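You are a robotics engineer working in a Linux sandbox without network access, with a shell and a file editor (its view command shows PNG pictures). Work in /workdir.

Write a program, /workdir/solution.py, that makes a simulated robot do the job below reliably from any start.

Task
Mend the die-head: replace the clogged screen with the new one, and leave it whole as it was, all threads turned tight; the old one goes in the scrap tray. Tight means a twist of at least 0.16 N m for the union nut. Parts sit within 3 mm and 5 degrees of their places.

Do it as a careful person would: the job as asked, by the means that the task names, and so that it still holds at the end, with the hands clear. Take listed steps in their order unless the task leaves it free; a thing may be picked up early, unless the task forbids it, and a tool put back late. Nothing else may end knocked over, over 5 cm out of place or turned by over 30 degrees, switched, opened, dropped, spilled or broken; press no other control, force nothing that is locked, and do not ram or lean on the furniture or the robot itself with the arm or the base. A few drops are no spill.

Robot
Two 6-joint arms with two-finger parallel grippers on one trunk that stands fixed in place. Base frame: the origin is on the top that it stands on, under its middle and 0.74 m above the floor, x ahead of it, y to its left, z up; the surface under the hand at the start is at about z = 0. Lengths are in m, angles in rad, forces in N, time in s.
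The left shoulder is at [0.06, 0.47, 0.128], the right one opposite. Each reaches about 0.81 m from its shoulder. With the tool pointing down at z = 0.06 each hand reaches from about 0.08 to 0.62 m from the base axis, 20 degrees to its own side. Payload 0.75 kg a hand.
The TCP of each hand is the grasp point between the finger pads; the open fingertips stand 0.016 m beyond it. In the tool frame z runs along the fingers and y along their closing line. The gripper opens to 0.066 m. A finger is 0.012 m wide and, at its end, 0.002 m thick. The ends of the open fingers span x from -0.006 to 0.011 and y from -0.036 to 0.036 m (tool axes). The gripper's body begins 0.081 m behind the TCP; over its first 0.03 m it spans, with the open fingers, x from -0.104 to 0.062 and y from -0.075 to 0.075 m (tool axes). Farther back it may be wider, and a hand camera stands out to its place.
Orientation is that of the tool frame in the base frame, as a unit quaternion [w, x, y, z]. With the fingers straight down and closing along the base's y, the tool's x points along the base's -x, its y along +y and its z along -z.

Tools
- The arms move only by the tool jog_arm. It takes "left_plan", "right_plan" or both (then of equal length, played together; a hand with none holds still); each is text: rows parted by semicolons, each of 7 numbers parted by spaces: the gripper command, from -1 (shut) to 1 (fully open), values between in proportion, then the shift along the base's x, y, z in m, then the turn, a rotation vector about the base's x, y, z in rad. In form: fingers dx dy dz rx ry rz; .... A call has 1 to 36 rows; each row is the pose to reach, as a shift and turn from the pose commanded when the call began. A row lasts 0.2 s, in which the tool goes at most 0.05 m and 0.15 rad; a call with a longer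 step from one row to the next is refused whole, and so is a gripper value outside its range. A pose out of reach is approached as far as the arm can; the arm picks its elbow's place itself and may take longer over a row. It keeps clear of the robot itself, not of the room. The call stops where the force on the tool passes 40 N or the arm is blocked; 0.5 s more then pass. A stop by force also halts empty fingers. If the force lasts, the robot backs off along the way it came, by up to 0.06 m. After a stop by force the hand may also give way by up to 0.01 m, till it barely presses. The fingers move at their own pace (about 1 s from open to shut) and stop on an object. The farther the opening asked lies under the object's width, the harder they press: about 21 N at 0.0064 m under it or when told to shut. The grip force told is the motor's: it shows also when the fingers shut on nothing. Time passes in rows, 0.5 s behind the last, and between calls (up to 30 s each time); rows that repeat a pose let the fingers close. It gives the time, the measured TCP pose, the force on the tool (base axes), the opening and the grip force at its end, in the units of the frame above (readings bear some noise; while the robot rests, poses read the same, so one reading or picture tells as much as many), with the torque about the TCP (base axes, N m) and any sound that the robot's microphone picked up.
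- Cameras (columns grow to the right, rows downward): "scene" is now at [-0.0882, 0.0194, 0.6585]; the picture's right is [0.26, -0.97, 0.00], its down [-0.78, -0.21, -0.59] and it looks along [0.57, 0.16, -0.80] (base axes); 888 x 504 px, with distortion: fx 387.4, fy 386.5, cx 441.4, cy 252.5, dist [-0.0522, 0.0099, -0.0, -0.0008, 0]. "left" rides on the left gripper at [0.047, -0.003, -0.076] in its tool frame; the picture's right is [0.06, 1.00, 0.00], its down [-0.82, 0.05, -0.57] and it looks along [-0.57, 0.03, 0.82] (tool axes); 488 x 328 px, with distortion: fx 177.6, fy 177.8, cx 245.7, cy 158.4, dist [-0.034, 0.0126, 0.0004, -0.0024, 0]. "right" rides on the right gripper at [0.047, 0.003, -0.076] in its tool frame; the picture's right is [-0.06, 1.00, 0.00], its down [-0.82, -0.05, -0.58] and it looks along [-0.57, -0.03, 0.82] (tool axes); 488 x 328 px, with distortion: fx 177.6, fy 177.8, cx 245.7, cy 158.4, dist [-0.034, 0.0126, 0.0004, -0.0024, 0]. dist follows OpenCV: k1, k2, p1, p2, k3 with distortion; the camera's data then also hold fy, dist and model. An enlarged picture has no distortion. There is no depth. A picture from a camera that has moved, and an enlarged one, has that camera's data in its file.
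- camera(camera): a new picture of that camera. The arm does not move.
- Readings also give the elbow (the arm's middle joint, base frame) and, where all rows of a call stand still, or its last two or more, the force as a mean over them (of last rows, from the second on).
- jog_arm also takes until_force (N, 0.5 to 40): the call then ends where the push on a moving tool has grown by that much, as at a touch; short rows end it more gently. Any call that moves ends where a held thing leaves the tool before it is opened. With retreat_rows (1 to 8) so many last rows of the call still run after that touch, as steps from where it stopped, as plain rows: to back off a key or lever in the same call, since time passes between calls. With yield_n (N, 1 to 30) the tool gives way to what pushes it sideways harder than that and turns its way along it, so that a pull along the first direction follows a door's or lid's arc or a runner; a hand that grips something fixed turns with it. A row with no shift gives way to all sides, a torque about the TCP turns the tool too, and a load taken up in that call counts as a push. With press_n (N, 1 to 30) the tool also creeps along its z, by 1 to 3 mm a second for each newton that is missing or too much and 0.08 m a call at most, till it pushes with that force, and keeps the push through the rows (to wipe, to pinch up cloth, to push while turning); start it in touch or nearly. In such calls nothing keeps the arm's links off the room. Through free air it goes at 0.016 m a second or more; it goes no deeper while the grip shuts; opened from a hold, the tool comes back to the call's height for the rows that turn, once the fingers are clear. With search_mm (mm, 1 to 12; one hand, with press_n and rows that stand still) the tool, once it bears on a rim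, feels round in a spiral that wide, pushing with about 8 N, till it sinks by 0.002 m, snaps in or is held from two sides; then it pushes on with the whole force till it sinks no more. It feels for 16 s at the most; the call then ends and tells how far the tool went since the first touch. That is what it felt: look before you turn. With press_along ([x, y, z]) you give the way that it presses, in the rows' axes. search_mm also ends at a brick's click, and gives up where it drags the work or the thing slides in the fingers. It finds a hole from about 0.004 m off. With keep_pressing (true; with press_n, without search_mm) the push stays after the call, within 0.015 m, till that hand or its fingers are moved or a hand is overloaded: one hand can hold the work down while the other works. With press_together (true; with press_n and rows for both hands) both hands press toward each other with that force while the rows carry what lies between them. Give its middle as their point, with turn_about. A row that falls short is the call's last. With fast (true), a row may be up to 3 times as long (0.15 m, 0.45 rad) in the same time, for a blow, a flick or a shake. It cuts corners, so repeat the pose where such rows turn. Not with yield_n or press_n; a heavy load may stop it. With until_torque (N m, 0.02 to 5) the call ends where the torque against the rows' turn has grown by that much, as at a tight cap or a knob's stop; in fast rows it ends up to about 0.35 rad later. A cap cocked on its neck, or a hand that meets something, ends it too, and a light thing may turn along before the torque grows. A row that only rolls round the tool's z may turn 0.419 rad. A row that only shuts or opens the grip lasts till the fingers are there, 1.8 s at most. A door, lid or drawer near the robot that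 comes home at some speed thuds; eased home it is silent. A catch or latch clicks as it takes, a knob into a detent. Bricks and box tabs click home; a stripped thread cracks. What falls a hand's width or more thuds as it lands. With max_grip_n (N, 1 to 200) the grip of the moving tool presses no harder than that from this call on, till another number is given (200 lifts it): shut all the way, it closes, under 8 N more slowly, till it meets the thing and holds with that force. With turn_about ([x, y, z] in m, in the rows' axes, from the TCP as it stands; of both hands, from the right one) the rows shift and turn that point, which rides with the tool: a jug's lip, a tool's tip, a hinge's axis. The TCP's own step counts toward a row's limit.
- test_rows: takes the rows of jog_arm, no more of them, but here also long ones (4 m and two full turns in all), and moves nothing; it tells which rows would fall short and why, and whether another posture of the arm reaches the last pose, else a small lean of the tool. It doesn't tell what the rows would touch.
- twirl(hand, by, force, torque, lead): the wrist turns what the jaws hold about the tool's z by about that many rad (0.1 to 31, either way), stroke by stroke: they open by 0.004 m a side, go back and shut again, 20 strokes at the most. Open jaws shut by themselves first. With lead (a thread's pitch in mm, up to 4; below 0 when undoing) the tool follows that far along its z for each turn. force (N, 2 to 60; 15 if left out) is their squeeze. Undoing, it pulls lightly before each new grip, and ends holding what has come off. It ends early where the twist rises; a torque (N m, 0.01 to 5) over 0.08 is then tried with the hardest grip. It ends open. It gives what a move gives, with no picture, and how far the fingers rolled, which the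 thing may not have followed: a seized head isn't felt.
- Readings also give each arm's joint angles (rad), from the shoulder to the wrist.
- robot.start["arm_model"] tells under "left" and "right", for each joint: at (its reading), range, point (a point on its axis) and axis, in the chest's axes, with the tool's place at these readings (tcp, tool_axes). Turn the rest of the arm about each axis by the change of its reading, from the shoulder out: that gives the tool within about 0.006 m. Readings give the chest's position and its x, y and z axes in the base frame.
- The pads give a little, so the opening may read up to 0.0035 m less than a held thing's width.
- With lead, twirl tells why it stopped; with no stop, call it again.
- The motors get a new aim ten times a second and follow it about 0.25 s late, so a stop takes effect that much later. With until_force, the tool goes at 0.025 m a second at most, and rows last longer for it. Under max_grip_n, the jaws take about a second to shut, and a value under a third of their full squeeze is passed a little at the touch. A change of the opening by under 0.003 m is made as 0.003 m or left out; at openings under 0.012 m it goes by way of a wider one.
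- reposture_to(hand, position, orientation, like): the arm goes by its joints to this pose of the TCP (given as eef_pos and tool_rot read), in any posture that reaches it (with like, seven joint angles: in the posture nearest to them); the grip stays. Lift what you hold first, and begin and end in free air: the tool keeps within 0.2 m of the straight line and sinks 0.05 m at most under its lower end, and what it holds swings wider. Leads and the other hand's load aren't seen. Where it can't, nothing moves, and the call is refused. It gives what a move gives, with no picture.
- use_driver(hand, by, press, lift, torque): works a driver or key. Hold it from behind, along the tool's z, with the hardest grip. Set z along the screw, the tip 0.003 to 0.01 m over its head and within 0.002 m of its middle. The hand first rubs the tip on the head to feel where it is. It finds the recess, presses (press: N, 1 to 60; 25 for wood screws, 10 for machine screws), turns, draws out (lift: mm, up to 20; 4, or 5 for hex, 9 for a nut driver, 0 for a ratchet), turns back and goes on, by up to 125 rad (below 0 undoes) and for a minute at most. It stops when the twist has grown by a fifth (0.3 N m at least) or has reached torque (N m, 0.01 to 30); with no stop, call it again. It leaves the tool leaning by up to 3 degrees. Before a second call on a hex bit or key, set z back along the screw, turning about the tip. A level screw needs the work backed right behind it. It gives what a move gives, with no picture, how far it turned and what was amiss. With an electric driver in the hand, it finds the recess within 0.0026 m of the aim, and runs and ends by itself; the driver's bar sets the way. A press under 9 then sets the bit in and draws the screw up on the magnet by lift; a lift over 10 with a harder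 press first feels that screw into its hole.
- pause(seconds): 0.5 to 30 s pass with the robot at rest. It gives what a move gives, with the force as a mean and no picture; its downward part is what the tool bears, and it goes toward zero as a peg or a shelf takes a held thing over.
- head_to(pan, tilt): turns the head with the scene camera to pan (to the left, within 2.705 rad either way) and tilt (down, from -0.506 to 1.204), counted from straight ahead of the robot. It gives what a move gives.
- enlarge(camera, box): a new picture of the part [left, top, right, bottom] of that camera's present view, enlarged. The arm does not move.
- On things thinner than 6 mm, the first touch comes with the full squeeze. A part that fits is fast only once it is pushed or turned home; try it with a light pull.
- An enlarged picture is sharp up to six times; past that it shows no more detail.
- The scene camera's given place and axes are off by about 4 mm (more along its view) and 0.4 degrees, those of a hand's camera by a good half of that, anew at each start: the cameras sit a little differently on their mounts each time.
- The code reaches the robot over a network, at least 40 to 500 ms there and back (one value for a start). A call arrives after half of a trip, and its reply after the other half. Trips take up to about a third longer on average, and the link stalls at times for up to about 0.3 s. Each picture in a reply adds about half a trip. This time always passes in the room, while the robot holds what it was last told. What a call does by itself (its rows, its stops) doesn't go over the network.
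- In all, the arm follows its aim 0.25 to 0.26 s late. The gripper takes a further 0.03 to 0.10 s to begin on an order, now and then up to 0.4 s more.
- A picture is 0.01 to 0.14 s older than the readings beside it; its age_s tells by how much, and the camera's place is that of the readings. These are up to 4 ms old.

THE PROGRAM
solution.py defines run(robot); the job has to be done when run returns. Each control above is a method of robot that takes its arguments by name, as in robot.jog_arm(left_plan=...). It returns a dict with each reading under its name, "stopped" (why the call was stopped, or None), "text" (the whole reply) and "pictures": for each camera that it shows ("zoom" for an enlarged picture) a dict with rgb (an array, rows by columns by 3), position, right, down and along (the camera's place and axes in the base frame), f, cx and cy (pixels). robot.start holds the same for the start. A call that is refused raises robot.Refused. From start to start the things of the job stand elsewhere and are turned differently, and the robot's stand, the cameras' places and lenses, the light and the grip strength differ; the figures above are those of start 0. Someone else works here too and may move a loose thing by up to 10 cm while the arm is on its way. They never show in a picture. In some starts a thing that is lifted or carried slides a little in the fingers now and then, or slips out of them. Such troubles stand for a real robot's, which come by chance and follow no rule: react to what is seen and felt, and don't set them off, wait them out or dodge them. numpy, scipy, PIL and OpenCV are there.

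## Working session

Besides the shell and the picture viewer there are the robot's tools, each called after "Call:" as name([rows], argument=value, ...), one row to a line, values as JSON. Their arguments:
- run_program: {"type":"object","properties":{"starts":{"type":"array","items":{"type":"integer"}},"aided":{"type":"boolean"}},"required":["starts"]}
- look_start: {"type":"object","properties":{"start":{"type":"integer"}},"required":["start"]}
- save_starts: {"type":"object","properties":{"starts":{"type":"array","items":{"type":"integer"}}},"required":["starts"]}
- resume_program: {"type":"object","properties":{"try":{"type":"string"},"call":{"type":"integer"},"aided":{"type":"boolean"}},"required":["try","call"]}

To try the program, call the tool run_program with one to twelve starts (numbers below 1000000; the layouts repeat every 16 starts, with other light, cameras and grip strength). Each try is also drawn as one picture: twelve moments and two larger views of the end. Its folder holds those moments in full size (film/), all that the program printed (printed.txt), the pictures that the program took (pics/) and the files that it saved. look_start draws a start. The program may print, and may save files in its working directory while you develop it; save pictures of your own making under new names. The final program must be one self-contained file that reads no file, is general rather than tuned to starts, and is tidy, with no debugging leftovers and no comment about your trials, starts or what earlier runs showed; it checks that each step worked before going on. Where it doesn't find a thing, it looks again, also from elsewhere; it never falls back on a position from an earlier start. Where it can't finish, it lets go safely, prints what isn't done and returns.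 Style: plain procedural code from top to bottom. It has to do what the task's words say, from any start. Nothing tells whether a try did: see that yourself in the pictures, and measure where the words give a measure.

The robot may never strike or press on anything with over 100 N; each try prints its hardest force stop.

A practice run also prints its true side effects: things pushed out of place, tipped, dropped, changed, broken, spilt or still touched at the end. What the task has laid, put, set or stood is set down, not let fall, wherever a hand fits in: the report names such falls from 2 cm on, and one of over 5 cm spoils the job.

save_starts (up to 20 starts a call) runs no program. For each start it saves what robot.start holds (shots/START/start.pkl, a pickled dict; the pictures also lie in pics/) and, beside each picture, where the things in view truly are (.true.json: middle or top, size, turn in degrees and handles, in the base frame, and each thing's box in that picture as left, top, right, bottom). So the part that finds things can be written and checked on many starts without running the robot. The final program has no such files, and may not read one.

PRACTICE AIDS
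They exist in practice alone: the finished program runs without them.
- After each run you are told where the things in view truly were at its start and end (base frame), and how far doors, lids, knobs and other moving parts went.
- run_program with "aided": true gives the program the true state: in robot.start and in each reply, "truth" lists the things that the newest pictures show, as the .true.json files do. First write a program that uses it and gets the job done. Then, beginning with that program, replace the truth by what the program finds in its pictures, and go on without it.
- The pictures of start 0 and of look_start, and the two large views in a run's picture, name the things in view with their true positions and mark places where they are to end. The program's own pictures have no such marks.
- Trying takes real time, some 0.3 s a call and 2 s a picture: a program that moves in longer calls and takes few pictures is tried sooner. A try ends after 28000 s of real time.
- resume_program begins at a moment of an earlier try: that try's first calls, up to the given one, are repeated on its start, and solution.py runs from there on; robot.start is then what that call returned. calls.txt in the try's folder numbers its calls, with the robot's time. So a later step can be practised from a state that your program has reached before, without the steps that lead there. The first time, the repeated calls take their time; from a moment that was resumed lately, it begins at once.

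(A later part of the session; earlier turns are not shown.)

View /workdir/my/a.png

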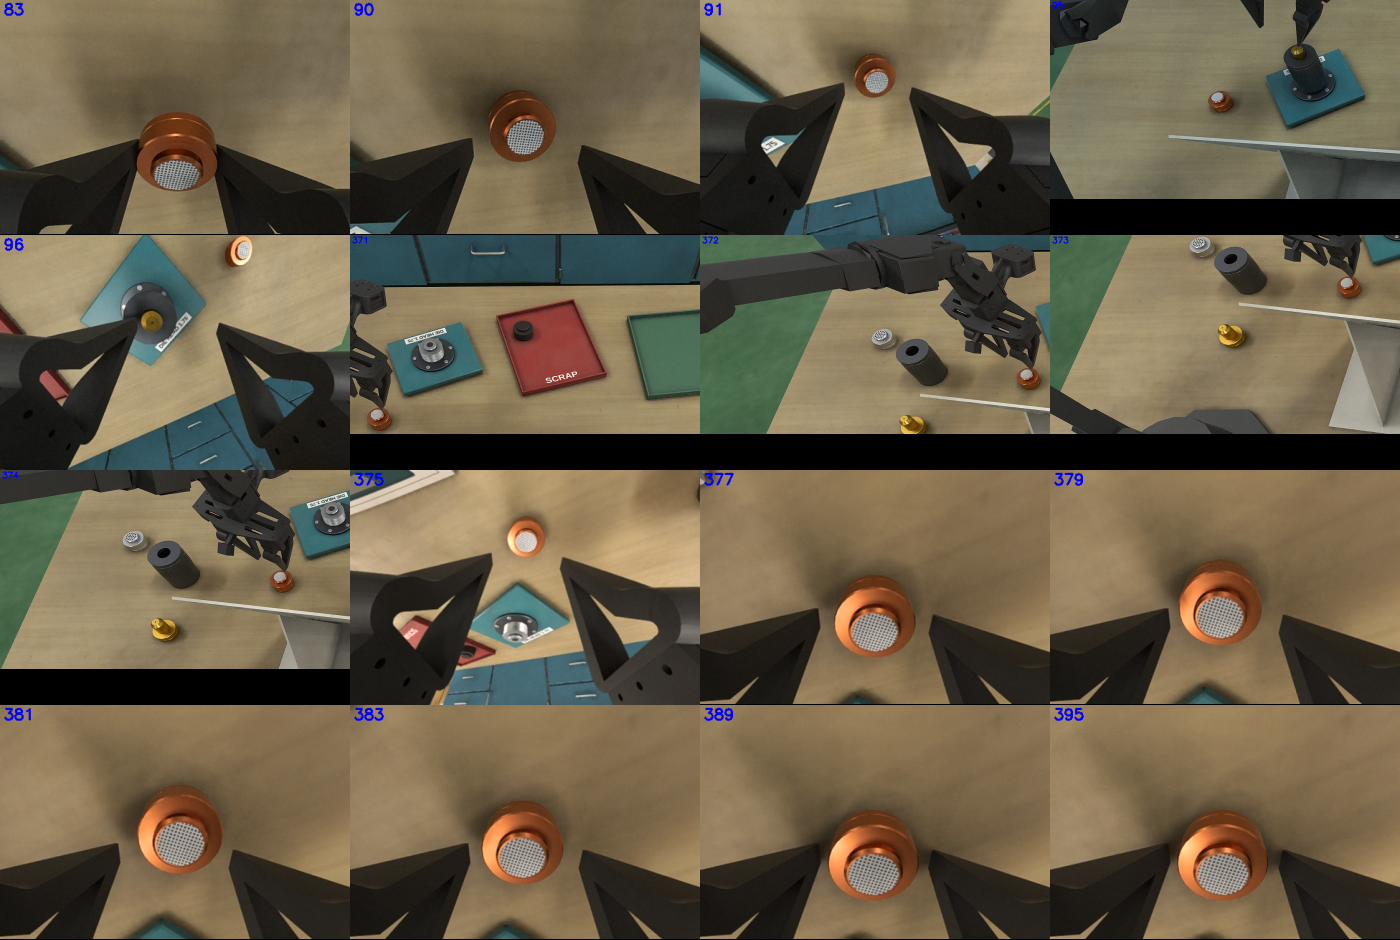

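```bash
cd /workdir && wc -l src/*.py && cat src/a_head.py src/b_kin.py src/c_move.py
```

```text
   73 src/a_head.py
  102 src/b_kin.py
  107 src/c_move.py
   49 src/d_view.py
  206 src/e_fit.py
  130 src/f_bench.py
  154 src/g_scene.py
  153 src/g_sight.py
  246 src/h_plan.py
  323 src/i_handle.py
   95 src/j_thread.py
  140 src/k_main.py
 1778 total
"""Change the screen of the die-head.

From the bottom up the die-head is: stand, screen, breaker plate, strand die, and the
union nut over them all. The left hand takes it apart and puts it together; the right
hand fetches the new screen. The arms' own readings are some degrees and millimetres
off, so every grip and every placing is aimed by fitting outlines to the hand's pictures.
"""
from functools import partial
from itertools import product
from types import SimpleNamespace

import cv2
import numpy as np
from scipy.spatial.distance import cdist
from scipy.spatial.transform import Rotation

UP = np.array([0.0, 0.0, 1.0])
FLAT = np.array([1.0, 1.0, 0.0])
LEVEL = np.eye(3)

# The robot. Places on the hand are in the tool frame; balls are x, y, z and radius.
JOINTS = [0, 1, 3, 4, 5, 6]
REST_POSTURE = [0.0, -0.35, 0.0, 1.96, 0.0, 1.5, 0.0]
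LINK, HAND_LENGTH, FULL_OPENING = 0.303, 0.2, 0.066
PINCH = np.array([0.0043, 0.0, 0.016])
FINGER = np.array([[-0.0139, 0.0038, -0.014], [-0.0004, -0.0003, 0.016], [0.0094, -0.0003, 0.016],
                   [0.0094, 0.001, 0.016], [0.0148, 0.0171, -0.014]])
HAND_BALLS = np.array(
    [[x, side * y, z, radius] for side in (-1, 1) for x, y, z, radius in
     [(0.004, 0.037, 0.007, 0.009), (0, 0.046, -0.016, 0.016), (-0.005, 0.052, -0.05, 0.028), (0, 0.05, -0.105, 0.04)]]
    + [[0.05, 0, -0.088, 0.033], [-0.07, 0, -0.115, 0.04], [0, 0, -0.15, 0.045], [0, 0, -0.2, 0.045]])
CLOSE_UP = [98, 0, 392, 198]
LEANS, UTMOST_LEAN = np.arange(0, 0.65, 0.1), 0.7
MARGIN, HOVER = 0.025, 0.035
WORK_AREA = np.array([[-0.2, -0.68], [0.8, 0.68]])

# What is in the way is kept as upright posts: x, y, top and radius.
MAST = np.array([[0, 0, 0.02, 0.06]] + [[-0.25 * height, 0, height, 0.03] for height in np.arange(0.04, 0.55, 0.04)])
TABLE = np.array([0, 0, 0.005, 9])

# The turned parts, with their outer and inner profiles as (radius, height) from the foot up.
RECESS = [(0.0139, 0), (0.0127, 0.0012), (0.0127, 0.0055)]
DISC = SimpleNamespace(
    profile=[(0.019, 0), (0.019, 0.0152), (0.0182, 0.016), (0.012, 0.016), (0.012, 0.0198), (0.0108, 0.021)],
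    hollow=RECESS, radius=0.019, height=0.021, waist=0.008,
    grip_height=0.006, grip_width=0.038, weight=1.4, overlap=0.005)
DIE = SimpleNamespace(
    profile=[(0.019, 0), (0.019, 0.0112), (0.0182, 0.012), (0.01, 0.012), (0.01, 0.03), (0.006, 0.034)],
    hollow=RECESS, radius=0.019, height=0.034, waist=0.007,
    grip_height=0.017, grip_width=0.02, weight=1.4, overlap=0.005)
NUT = SimpleNamespace(
    profile=[(0.0275, 0), (0.0275, 0.0613), (0.0269, 0.062), (0.011, 0.062)],
    hollow=[(0.0225, 0), (0.0225, 0.056)], radius=0.0275, height=0.062, waist=0.035,
    grip_height=0.042, grip_width=0.055, weight=5.5, overlap=0.07)
BOSS = [(0.04, 0.016), (0.022, 0.018), (0.022, 0.034), (0.012, 0.039)]
NUT_HOME, NUT_FREE, PITCH = 0.022, 0.03, 0.002
STROKE, TIGHT = 3.2, 0.2
SLAB_HEIGHT, TRAY_FLOOR, TRAY_WALL = 0.012, 0.004, 0.004
LEAFLET_FOOT = np.array([[0.096, 0.21, 0], [0.096, -0.21, 0], [-0.096, -0.21, 0], [-0.096, 0.21, 0]])
LEAFLET_BOARD = np.array([[0.096, 0.21, 0], [0.096, -0.21, 0], [-0.055, -0.21, 0.265], [-0.055, 0.21, 0.265]])

# Hues, as the logarithms of red and of blue over green, less those of the table.
HUES = {"wood": (-0.02, 0), "paper": (-0.11, 0.2), "teal": (-0.65, 0.31), "red": (0.6, 0.2), "green": (-0.45, 0.07)}


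class Mishap(Exception):
    """An attempt has not worked, and is worth making again."""


class Trouble(Exception):
    """A step cannot be done."""


# ---------------------------------------------------------------- kinematics

def turn(vector):
    return Rotation.from_rotvec(vector).as_matrix()


def turn_between(new, old):
    return Rotation.from_matrix(new @ old.T).as_rotvec()


def norm(vector):
    return np.linalg.norm(vector, axis=-1)


def righting(axis):
    """The rotation vector that stands an axis upright."""
    across = np.cross(axis, UP)
    return across * np.arctan2(norm(across), axis[2]) / (norm(across) + 1e-12)


def pointing_down(heading, lean=0.0):
    """Tool axes with the fingers down, leaning ahead along the heading."""
    return turn(heading * UP) @ turn([0, -lean, 0]) @ np.diag([-1.0, 1.0, -1.0])


def forward(arm, q):
    """The tool's place and axes, the Jacobian and the joints' places at these angles."""
    axes, shift, spindles, joints = np.eye(3), arm.chest, [], []
    for spindle, point, step in zip(arm.spindles, arm.points, turn(arm.spindles * (q - arm.at)[:, None])):
        spindles.append(axes @ spindle)
        joints.append(axes @ point + shift)
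        shift = shift + axes @ (point - step @ point)
        axes = axes @ step
    tcp, spindles, joints = axes @ arm.tcp + shift, np.array(spindles), np.array(joints)
    return tcp, axes @ arm.tool_axes, np.hstack([np.cross(spindles, tcp - joints), spindles]).T, joints


def inverse(arm, place, axes, q):
    """Joint angles near q that bring the tool to a pose, or as near to it as they can."""
    for _ in range(40):
        tcp, tool_axes, jacobian, _ = forward(arm, q)
        miss = np.r_[place - tcp, turn_between(axes, tool_axes)]
        if abs(miss).max() < 1e-5:
            break
        step = np.linalg.solve(jacobian.T @ jacobian + 1e-4 * np.eye(6), jacobian.T @ miss)
        q = np.clip(q + step * min(1, 0.5 / abs(step).max()), *arm.limits.T)
    return q


def make_arm(robot, hand):
    model = robot.start["arm_model"][hand]
    spindles = np.array(model["axis"])[JOINTS]
    arm = SimpleNamespace(
        robot=robot, hand=hand, chest=np.array(robot.start["chest position"]),
        spindles=spindles / norm(spindles)[:, None], points=np.array(model["point"])[JOINTS],
        at=np.array(model["at"])[JOINTS], limits=np.array(model["range"])[JOINTS],
        tcp=np.array(model["tcp"]), tool_axes=Rotation.from_matrix(np.array(model["tool_axes"]).T).as_matrix(),
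        rise=0.0, twist=np.zeros(3), doubt=0.1, grip=1.0, held=None, hold=None, load=0.0, stickiness=np.ones((2, 6)))
    arm.shoulder = arm.chest + arm.points[1]
    take_readings(arm, robot.start)
    arm.order = idle_order(arm)
    picture = robot.start["pictures"][hand]
    arm.eye = arm.read_axes.T @ (picture["position"] - arm.read_place)
    arm.eye_axes = arm.read_axes.T @ camera_axes(picture)
    return arm


def take_readings(arm, reply):
    q = np.array(reply[arm.hand + "_joint angles"])[JOINTS]
    tcp, _, jacobian, _ = forward(arm, q)
    arm.q = q + np.linalg.pinv(jacobian[:3]) @ (reply[arm.hand + "_eef_pos"] - tcp)
    arm.read_place, arm.read_axes = forward(arm, arm.q)[:2]
    arm.opening = reply[arm.hand + "_opening"]
    arm.reply = reply


def heading_to(arm, place):
    return np.arctan2(place[1] - arm.shoulder[1], place[0] - arm.shoulder[0])


def tool_pose(arm):
    """Where the tool is, with its true height and tilt. The tilt's error turns with the waist."""
    waist = turn(heading_to(arm, arm.read_place) * UP)
    return arm.read_place + arm.rise * UP, turn(waist @ arm.twist) @ arm.read_axes


def as_read(arm, place, axes):
    """What the motors will read when the tool is at this pose."""
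    waist = turn(heading_to(arm, place) * UP)
    return place - arm.rise * UP, turn(-waist @ arm.twist) @ axes


def to_tool(arm, pose):
    place, axes = tool_pose(arm)
    return (pose[0] - place) @ axes, axes.T @ pose[1]


def from_tool(arm, pose):
    place, axes = tool_pose(arm)
    return place + axes @ pose[0], axes @ pose[1]


# ---------------------------------------------------------------- moving

def send(arm, poses):
    """Play poses, given as the motors read them."""
    for first in range(0, len(poses), 36):
        chunk = poses[first:first + 36]
        rows = [np.r_[arm.grip, place - arm.order[0], turn_between(axes, arm.order[1])] for place, axes in chunk]
        plan = "; ".join(" ".join(f"{value:.6f}" for value in row) for row in rows)
        take_readings(arm, arm.robot.jog_arm(**{arm.hand + "_plan": plan}))
        arm.order = chunk[-1]
        stopped = arm.reply["stopped"] or ""
        lost = arm.held and (arm.opening < 0.008 or "left the tool" in stopped)
        if lost:
            arm.load = 0.0
        if stopped:
            arm.order = idle_order(arm)
        if stopped or lost:
            raise Mishap(f"the {arm.held.name} has slipped from the hand" if lost else stopped)


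def line(start, end, step, angle=0.12):
    """Poses on the straight way from one pose to another, the first left out."""
    shift, swing = end[0] - start[0], turn_between(end[1], start[1])
    count = int(max(1, np.ceil(norm(shift) / step), np.ceil(norm(swing) / angle)))
    return [(start[0] + shift * k / count, turn(swing * k / count) @ start[1]) for k in range(1, count + 1)]


def arc(arm, start, end, count=8):
    """Poses on the way from one pose to another that swings round the shoulder, the first left out."""
    swing = heading_to(arm, end[0]) - heading_to(arm, start[0])
    back = turn(-swing * UP)
    shift, tilt = arm.shoulder + back @ (end[0] - arm.shoulder) - start[0], turn_between(back @ end[1], start[1])
    poses = []
    for share in np.arange(1, count + 1) / count:
        waist = turn(share * swing * UP)
        place = arm.shoulder + waist @ (start[0] + share * shift - arm.shoulder)
        poses.append((place, waist @ turn(share * tilt) @ start[1]))
    return poses


def sag_and_friction(arm, place):
    """How far each joint hangs off its aim, and how far it trails the aim when it moves."""
    reach = norm((place - arm.shoulder)[:2])
    shoulder = 0.051 * reach - 0.0038
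    burden = arm.load * np.array([0, 0.0037 * reach, 0.00075, 0, 0, 0])
    sag = -np.array([0, shoulder, 0.0092, 0, 0, 0]) - burden
    return sag, np.array([0.0043, 0.6 * shoulder, 0.007, 0.002, 0.001, 0.003]) + 0.2 * burden


def idle_order(arm):
    """The aim at which the arm stays where it is."""
    return forward(arm, arm.q + sag_and_friction(arm, arm.read_place)[0])[:2]


def move(arm, poses, step=0.03, free=False):
    """Go through true poses on straight lines, aiming beyond them by the joints' sag and friction.

    A move through free air also teaches how sticky each joint is, either way."""
    here, q, aims = tool_pose(arm), arm.q, [arm.order]
    lead = inverse(arm, *arm.order, q) - q - sag_and_friction(arm, here[0])[0]
    resting, last_way = q, np.zeros(6)
    for start, end in zip([here] + poses, poses):
        for place, axes in line(start, end, step):
            q = inverse(arm, *as_read(arm, place, axes), q)
            sag, friction = sag_and_friction(arm, place)
            way = np.sign(q - resting) * (abs(q - resting) > 0.0012)
            back, forth = arm.stickiness * friction
            lead = np.select([way < 0, way > 0], [-back, forth], np.clip(lead, -back, forth))
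            resting, last_way = np.where(way, q, resting), np.where(way, way, last_way)
            aims += line(aims[-1], forward(arm, q + sag + lead)[:2], 0.048, 0.145)
    before = arm.q  # DEV
    send(arm, aims[1:])
    dev_move(arm, before, q, last_way, sag, friction, lead, free)  # DEV
    if free:
        shortfall = np.clip(last_way * (q - arm.q) / friction, -1, 1)
        arm.stickiness = np.clip(arm.stickiness + 0.35 * shortfall * [last_way < 0, last_way > 0], 0, 2.5)


def settle(arm, place, axes, within):
    """Go to a true pose and correct until the tool is there."""
    for _ in range(5):
        move(arm, [(place, axes)], 0.005, free=True)
        miss = place - tool_pose(arm)[0]
        dbg("   settle", miss * 1000)  # DEV
        if norm(miss[:2]) < within and abs(miss[2]) < 1.5 * within:
            break


def set_fingers(arm, opening):
    arm.grip = float(np.clip(2 * opening / FULL_OPENING - 1, -1, 1))
    send(arm, [arm.order] * 3)


def rest_pose(arm):
    heading = 0.3 * np.sign(arm.shoulder[1])
    return arm.shoulder * FLAT + turn(heading * UP) @ [0.26, 0, 0.22], pointing_down(heading)


def anchor(arm):
    """Aim the arm at its rest pose outright, so that the aim that later rows start from is known."""
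    place, axes = rest_pose(arm)
    x, y, z, w = Rotation.from_matrix(axes).as_quat().tolist()
    reply = arm.robot.reposture_to(hand=arm.hand, position=place.tolist(), orientation=[w, x, y, z], like=REST_POSTURE)
    take_readings(arm, reply)
    arm.order = idle_order(arm) if reply["stopped"] else (place, axes)
```

```bash
cd /workdir && cat src/d_view.py src/e_fit.py src/f_bench.py
```

```text
# ---------------------------------------------------------------- pictures

def camera_axes(picture):
    return Rotation.from_matrix(np.array([picture["right"], picture["down"], picture["along"]]).T).as_matrix()


def make_view(picture, eye, axes):
    """A picture freed of distortion, with the camera's pose and a mask of its usable part."""
    lens = np.array([[picture["f"], 0, picture["cx"]], [0, picture.get("fy", picture["f"]), picture["cy"]], [0, 0, 1]])
    rgb = np.asarray(picture["rgb"], np.float32)
    usable = np.zeros(rgb.shape[:2], np.uint8)
    usable[3:-3, 3:-3] = 1
    if picture.get("dist") is not None:
        size = usable.shape[::-1]
        maps = cv2.initUndistortRectifyMap(lens, np.array(picture["dist"]), None, lens, size, cv2.CV_32FC1)
        rgb, usable = cv2.remap(rgb, *maps, cv2.INTER_CUBIC), cv2.remap(usable, *maps, cv2.INTER_NEAREST)
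    rgb = np.maximum(cv2.GaussianBlur(rgb, (0, 0), 0.7), 0)
    return SimpleNamespace(rgb=rgb, tones=np.sqrt(rgb + 10), usable=usable, lens=lens, eye=eye, axes=axes)


def project(view, points):
    seen = (points - view.eye) @ view.axes @ view.lens.T
    return seen[..., :2] / np.maximum(seen[..., 2:], 0.005)


def on_level(view, pixels, height):
    """Where the rays through these pixels meet a level plane."""
    pixels = np.asarray(pixels, float)
    rays = np.concatenate([pixels, np.ones_like(pixels[..., :1])], -1) @ np.linalg.inv(view.lens).T @ view.axes.T
    return view.eye + rays * (height - view.eye[2]) / rays[..., 2:]


def sample(image, pixels, mode=cv2.INTER_LINEAR):
    pixels = np.clip(pixels, -10, 5000).astype(np.float32)
    return cv2.remap(image, pixels[..., 0], pixels[..., 1], mode)


def hull_of(view, points):
    return cv2.convexHull(np.clip(project(view, points), -9000, 9000).astype(np.int32))


def without(view, bodies):
    """The view with what lies behind these bodies, each a set of points, masked out."""
    usable = view.usable.copy()
    for points in bodies:
        cv2.fillConvexPoly(usable, hull_of(view, points), 0)
    return SimpleNamespace(**{**vars(view), "usable": cv2.erode(usable, np.ones((7, 7)))})


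# ---------------------------------------------------------------- fitting outlines
# An outline is an array with one row for each edge point, in the thing's own frame: the point,
# the edge's direction, the outward direction, and the change of colour that is expected
# outward across it (zero where any edge will do).

def edge_rows(points, along, outward, cue=(0, 0, 0)):
    return np.hstack(np.broadcast_arrays(points, along, outward, np.asarray(cue, float)))


def straight_edge(start, end, outward, count, cue=(0, 0, 0)):
    start, end = np.asarray(start), np.asarray(end)
    return edge_rows(start + np.linspace(0.06, 0.94, count)[:, None] * (end - start), end - start, outward, cue)


def spokes(count):
    angles = np.linspace(0, 2 * np.pi, count, endpoint=False)
    return np.stack([np.cos(angles), np.sin(angles), np.zeros(count)], -1)


def round_edge(radius, height, count=48, cue=(0, 0, 0)):
    return edge_rows(spokes(count) * radius + height * UP, np.cross(UP, spokes(count)), spokes(count), cue)


def radius_at(profile, heights):
    return np.interp(heights, *np.array(profile).T[::-1], 0, 0)


def in_sight(points, eye, profile, hollow=((0, 0),)):
    """Which points are not hidden from the eye by a turned body with these profiles."""
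    to_eye = (eye - points) / norm(eye - points)[:, None]
    rays = points[:, None] + np.geomspace(0.0005, 0.07, 30)[:, None] * to_eye[:, None]
    outer, inner = radius_at(profile, rays[..., 2]), radius_at(hollow, rays[..., 2])
    return ~((inner + 0.0001 < norm(rays[..., :2])) & (norm(rays[..., :2]) < outer - 0.0001)).any(1)


def part_outline(shape, eye):
    """The visible rims and flanks of a turned part."""
    rows = [round_edge(radius, height) for radius, height in shape.hollow + shape.profile]
    for (radius, low), (next_radius, high) in zip(shape.profile, shape.profile[1:]):
        if radius == next_radius and high - low > 0.01 and norm(eye[:2]) > 1.3 * radius:
            for side in (-1, 1):
                angle = np.arctan2(eye[1], eye[0]) + side * np.arccos(radius / norm(eye[:2]))
                out = np.array([np.cos(angle), np.sin(angle), 0])
                ends = out * radius + low * UP, out * radius + high * UP
                rows.append(straight_edge(*ends, out, int((high - low) / 0.003)))
    rows = np.vstack(rows)
    return rows[in_sight(rows[:, :3], eye, shape.profile, shape.hollow)]


def slab_outline(half, bevel, cue, eye):
    """The outermost edges of an oblong slab, as seen from the eye."""
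    rows = []
    for out, (reach, length) in zip(spokes(4), [half, half[::-1]] * 2):
        edges = [(reach, bevel), (reach, SLAB_HEIGHT - bevel), (reach - bevel, SLAB_HEIGHT)]
        reach, level = max(edges, key=lambda edge: (edge[0] - eye @ out) / (eye[2] - edge[1]))
        middle, along = out * reach + level * UP, np.cross(UP, out) * length
        rows.append(straight_edge(middle - along, middle + along, out, 30, cue))
    return np.vstack(rows)


def stand_outline(eye):
    flange = round_edge(0.04, 0.016, 60, (-0.6, 0.6, 0.5))
    flange[flange[:, 6:9] @ eye > 0.04, 2] = SLAB_HEIGHT
    rows = np.vstack([slab_outline((0.075, 0.065), 0.0015, (0.85, -0.1, -0.5), eye), flange])
    return rows[in_sight(rows[:, :3], eye, BOSS[1:])]


def finger_corners(arm, side):
    """In the tool frame: a finger's far edge, the corners of its tip, and its outer edge."""
    return (FINGER + [0, arm.opening / 2, 0]) * [1, side, 1]


def finger_outline(arm):
    rows = []
    for side in (-1, 1):
        corners = finger_corners(arm, side)
        for first, out in ((0, [-1, -side, 0]), (1, [0, -side, 1]), (3, [1, 0, 1])):
            rows.append(straight_edge(corners[first], corners[first + 1], out, 15, (0.58, 0.58, 0.58)))
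    return np.vstack(rows)


def edge_normals(view, rows, place, axes):
    """The edge points in the picture, and the outward normals there."""
    points = place + rows[:, :3] @ axes.T
    pixels = project(view, points)
    along = project(view, points + 1e-3 * rows[:, 3:6] @ axes.T) - pixels
    outward = project(view, points + 1e-3 * rows[:, 6:9] @ axes.T) - pixels
    normals = along[:, ::-1] * [1, -1] / (norm(along)[:, None] + 1e-12)
    return pixels, normals * np.sign((normals * outward).sum(1))[:, None]


def match_edges(view, rows, place, axes, reach):
    """For each edge point the clearest edge of the picture within reach (pixels) across it."""
    pixels, normals = edge_normals(view, rows, place, axes)
    steps = np.arange(-np.ceil(2 * reach) - 1, np.ceil(2 * reach) + 2) / 2
    track = pixels[:, None] + normals[:, None] * steps[:, None]
    slope = np.gradient(sample(view.tones, track), 0.5, axis=1)
    along = normals[:, None, ::-1] * [1, -1]
    askew = norm(sample(view.tones, track + along) - sample(view.tones, track - along)) > 0.8 * norm(slope) + 0.15
    cue = rows[:, None, 9:]
    strength = np.where(cue.any(2), (slope * cue).sum(2), norm(slope)) * (1 - 0.4 * (steps / steps[-1]) ** 2)
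    usable = sample(view.usable, track, cv2.INTER_NEAREST) > 0
    before, middle, after = strength[:, :-2], strength[:, 1:-1], strength[:, 2:]
    peaks = np.where((middle > before) & (middle >= after) & (usable & ~askew)[:, 1:-1], middle, 0)
    best = np.arange(len(rows)), peaks.argmax(1)
    bend = np.minimum(before[best] - 2 * middle[best] + after[best], -1e-6)
    offset = steps[1:-1][best[1]] + np.clip(0.25 * (before[best] - after[best]) / bend, -0.5, 0.5)
    seen = usable[:, len(steps) // 2]
    weight = np.clip((peaks[best] - 0.06) / 0.25, 0, 1)
    return rows[seen, :3], (pixels + normals * offset[:, None])[seen], normals[seen], weight[seen]


def fit_outline(view, outline, pose, slack, angle):
    """Shift and turn a pose until the outline lies on the picture's edges.

    slack tells how far each of the six freedoms may be off, in the thing's axes, and angle how far
    away edges are sought at first. Gives the pose and the share of the outline that is borne out."""
    place, axes = pose
    stiffness = np.diag(1 / np.square(slack))
    for reach in np.geomspace(angle * view.lens[0, 0], 1.5, 5):
        points, edges, normals, weight = match_edges(view, outline((view.eye - place) @ axes), place, axes, reach)
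        nudges = 1e-5 * LEVEL[:, None]
        nudged = np.vstack([points + nudges, points + np.cross(nudges, points)])
        for _ in range(4):
            pixels = project(view, place + points @ axes.T)
            slopes = ((project(view, place + nudged @ axes.T) - pixels) * normals).sum(2) / 1e-5
            miss = ((edges - pixels) * normals).sum(1)
            trusted = slopes * weight / (max(0.4, 0.2 * reach) ** 2 + miss ** 2) / 4
            back = np.r_[(pose[0] - place) @ axes, turn_between(pose[1], axes) @ axes]
            step = np.linalg.solve(stiffness + trusted @ slopes.T, stiffness @ back + trusted @ miss)
            place, axes = place + axes @ step[:3], axes @ turn(step[3:])
    return (place, axes), weight[abs(miss) < 0.8].sum() / max(30, len(weight))


def level_grid(middle, steps):
    return middle + np.stack(np.meshgrid(steps, steps, [0.0]), -1)[:, :, 0]


def best_places(places, score, count):
    peaks = (score == cv2.dilate(score, np.ones((5, 5)))) & (score > 0)
    return places[peaks][np.argsort(-score[peaks])[:count]]


def likely_places(view, outline, pose, radius, grain, count):
    """The places on the pose's level, within a radius, where the outline best lies on edges."""
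    place, axes = pose
    blur = max(0.5, 0.5 * grain * view.lens[0, 0] / norm(place - view.eye))
    tones = cv2.GaussianBlur(view.tones, (0, 0), blur)
    slopes = [np.gradient(tones, axis=axis) * np.hypot(blur, 1.2) for axis in (1, 0)]
    tiles = int(np.ceil(radius / grain / 10))
    places = level_grid(place, (np.arange(20 * tiles) - 10 * tiles) * grain)
    score = np.zeros(places.shape[:2], np.float32)
    for row, column in np.ndindex(tiles, tiles):
        tile = np.s_[20 * row:20 * row + 20, 20 * column:20 * column + 20]
        spots = places[tile].reshape(-1, 3)
        rows = outline((view.eye - spots.mean(0)) @ axes)
        nx, ny = edge_normals(view, rows, spots.mean(0), axes)[1].T[:, :, None]
        pixels = project(view, spots[:, None] + rows[:, :3] @ axes.T)
        gx, gy = (sample(slope, pixels) for slope in slopes)
        across, along = gx * nx + gy * ny, gx * ny - gy * nx
        strength = np.where(rows[:, 9:].any(1), (across * rows[:, 9:]).sum(2), norm(across)) - 2 * norm(along)
        usable = sample(view.usable, pixels, cv2.INTER_NEAREST)
        borne = (np.clip(strength / 0.25, 0, 1) * usable).sum(1) / np.maximum(usable.sum(1), 0.6 * len(rows))
        score[tile] = borne.reshape(20, 20)
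    return best_places(places, score * (norm(places - place) <= radius), count)


def best_fit(view, outline, poses, slack, angle):
    """The best fit from among several first guesses, and its support."""
    fits = [fit_outline(view, outline, pose, slack, angle) for pose in poses]
    return max(fits, key=lambda fit: fit[1], default=(None, 0.0))


def contrast(view, inner, outer):
    """How well colours tell each row of inner pixels from the same row of outer ones, from 0 to 1."""
    pixels = np.hstack([inner, outer])
    tones, usable = sample(view.tones, pixels), sample(view.usable, pixels, cv2.INTER_NEAREST) + 1e-6
    tones -= 0.85 * tones.mean(2, keepdims=True)
    alike = (1 + (norm(tones[:, None] - tones[:, :, None]) / 0.5) ** 2) ** -4 - np.eye(pixels.shape[1])
    within = np.arange(pixels.shape[1]) < inner.shape[1]
    shares = [usable * side / (usable @ side)[:, None] for side in (within, ~within)]
    like_inner, like_outer = (np.einsum("kij,kj->ki", alike, share) for share in shares)
    told = ((shares[0] - shares[1]) * like_inner / (like_inner + like_outer + 1e-12)).sum(1)
    return told.clip(0) * np.minimum(usable[:, within].mean(1) / 0.7, usable[:, ~within].mean(1) / 0.4).clip(0, 1)


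def stands_out(view, points):
    """How unlike in colour a body, given by points on it, is to what is around it."""
    pixels = project(view, points)
    middle, ways = pixels.mean(0), spokes(40)[:, :2]
    reach = ((pixels - middle) @ ways.T).max(0)
    border = ways / (ways @ ways.T / reach).max(1, keepdims=True)
    inner = np.vstack([middle + share * (pixels - middle) for share in (0.5, 0.9)])
    outer = np.vstack([middle + share * border for share in (1.08, 1.2, 1.32)])
    return contrast(view, inner[None], outer[None])[0]


def blobs(view, size, about, radius, count):
    """The places within a radius where a round patch of this size is most unlike what is around it."""
    places = level_grid(about, np.arange(-radius, radius, size / 5))
    rings = np.vstack([size * share * spokes(14) for share in (0.35, 0.7, 1.4, 1.7)]) @ view.axes.T
    inner, outer = np.hsplit(project(view, places.reshape(-1, 1, 3) + rings), 2)
    score = contrast(view, inner, outer)
    return best_places(places, cv2.blur(score.reshape(places.shape[:2]), (3, 3)), count)


# ---------------------------------------------------------------- the things on the bench

def make_slab(name, hue, half, outline):
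    return SimpleNamespace(name=name, hue=hue, half=np.array(half), outline=outline, place=np.zeros(3), axes=LEVEL)


def make_tray(name, hue, cue):
    return make_slab(name, hue, (0.08, 0.1), partial(slab_outline, (0.08, 0.1), 0.0005, cue))


def make_part(name, shape, seat, tint):
    """seat is the height of its foot on the stand; tint, the logarithms of red over blue and of its brightness."""
    return SimpleNamespace(name=name, shape=shape, seat=seat, tint=tint, outline=partial(part_outline, shape),
                           place=seat * UP, axes=LEVEL, mounted=True, stuck=False, astray=False)


def make_bench(robot):
    bench = SimpleNamespace(
        robot=robot, left=make_arm(robot, "left"), right=make_arm(robot, "right"),
        stand=make_slab("die-head", "teal", (0.075, 0.065), stand_outline),
        scrap=make_tray("scrap tray", "red", (-0.3, 0.9, 0.1)),
        spares=make_tray("spares tray", "green", (0.9, -0.2, 0)),
        old=make_part("clogged screen", DISC, 0.034, (0.15, -1.2)),
        new=make_part("new screen", DISC, 0.034, (1.1, -0.6)),
        plate=make_part("breaker plate", DISC, 0.05, (0.1, -0.25)),
        die=make_part("strand die", DIE, 0.066, (1.3, -0.5)),
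        nut=make_part("union nut", NUT, NUT_FREE, (0.0, -0.85)),
        gaze=None, first_view=None, last_view=None, table=None, bare=None, leaflet=np.zeros((0, 3)), current=None)
    bench.nut.place, bench.nut.stuck = NUT_HOME * UP, True
    bench.new.place, bench.new.mounted = None, False
    bench.arms = [bench.left, bench.right]
    bench.slabs = [bench.stand, bench.scrap, bench.spares]
    bench.parts = [bench.old, bench.new, bench.plate, bench.die, bench.nut]
    return bench


def standing(bench):
    """The parts whose places are known and that are not in a hand."""
    return [part for part in bench.parts if part.place is not None and all(arm.held is not part for arm in bench.arms)]


def loose(bench):
    """The parts that stand on the table or in a tray."""
    return [part for part in standing(bench) if not part.mounted]


def crowding(bench, part):
    """The taller parts that are near enough to a loose part to hide it, or to be in the fingers' way."""
    return [other for other in loose(bench) if other.shape.height > part.shape.height and not part.mounted
            and norm((summit(other) - summit(part))[:2]) < 0.015 + other.shape.height]


def note_slab(bench, slab, place, axes):
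    """Note where the stand or a tray is. What is mounted on the stand goes with it."""
    for part in bench.parts:
        if part.mounted and slab is bench.stand:
            part.place = part.place + place * FLAT - slab.place
    slab.place, slab.axes = place * FLAT, turn(np.arctan2(axes[1, 0], axes[0, 0]) * UP)


def beyond_edge(slab, places):
    """How far places lie outside a slab's edge; below zero inside it."""
    return (abs((places - slab.place) @ slab.axes)[..., :2] - slab.half).max(-1)


def inland(bench, places):
    """How far places lie within the table's edge."""
    return np.array([cv2.pointPolygonTest(bench.table, (x, y), True) for x, y, _ in places])


def ground(bench, place):
    """The height of what a part would stand on at this place."""
    if beyond_edge(bench.stand, place) < 0:
        return SLAB_HEIGHT
    return TRAY_FLOOR if min(beyond_edge(tray, place) for tray in (bench.scrap, bench.spares)) < 0 else 0.0


def can_rest(bench, part, pose):
    """Whether a part can be at this pose without floating, and without running through the boss or another part."""
    shape, (place, axes) = part.shape, pose
    if place[2] - sink(shape, axes) > 0.035 and (axes[2, 2] < 0.75 or norm((place - bench.stand.place)[:2]) > 0.03):
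        return False
    heights = np.linspace(0.001, shape.height - 0.001, 9)
    radii = (radius_at(shape.profile, heights) + radius_at(shape.hollow, heights)) / 2
    wall = place + circles(zip(radii, heights)) @ axes.T
    others = [other for other in standing(bench) if other is not part and not other.astray]
    bodies = [((wall - other.place) @ other.axes, other.shape.profile) for other in others]
    for points, profile in bodies + [(wall - bench.stand.place, BOSS)]:
        core = radius_at(profile, points[:, 2:] + [-0.004, 0.004]).min(1) - 0.002
        if (norm(points[:, :2]) < core).any():
            return False
    return True


def circles(profile):
    return np.vstack([radius * spokes(16) + height * UP for radius, height in profile])


def rims(shape, pose):
    return pose[0] + circles(shape.profile) @ pose[1].T


def sink(shape, axes):
    """How far below the middle of its foot a tilted part reaches."""
    return -rims(shape, (np.zeros(3), axes))[:, 2].min()


def waist_of(shape, pose):
    return pose[0] + shape.waist * pose[1][:, 2]


def summit(part):
    """The place over a part's middle at the height of its highest point."""
    pose = part.place, part.axes
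    return np.r_[waist_of(part.shape, pose)[:2], rims(part.shape, pose)[:, 2].max()]


def is_upright(axes):
    return axes[2, 2] > np.cos(0.07)


def seat_of(bench, part):
    return bench.stand.place + part.seat * UP


def is_seated(bench, part):
    miss = part.place - seat_of(bench, part)
    return part.mounted and norm(miss[:2]) < 0.0025 and miss[2] < 0.0015 and part.axes[2, 2] > np.cos(0.045)
```

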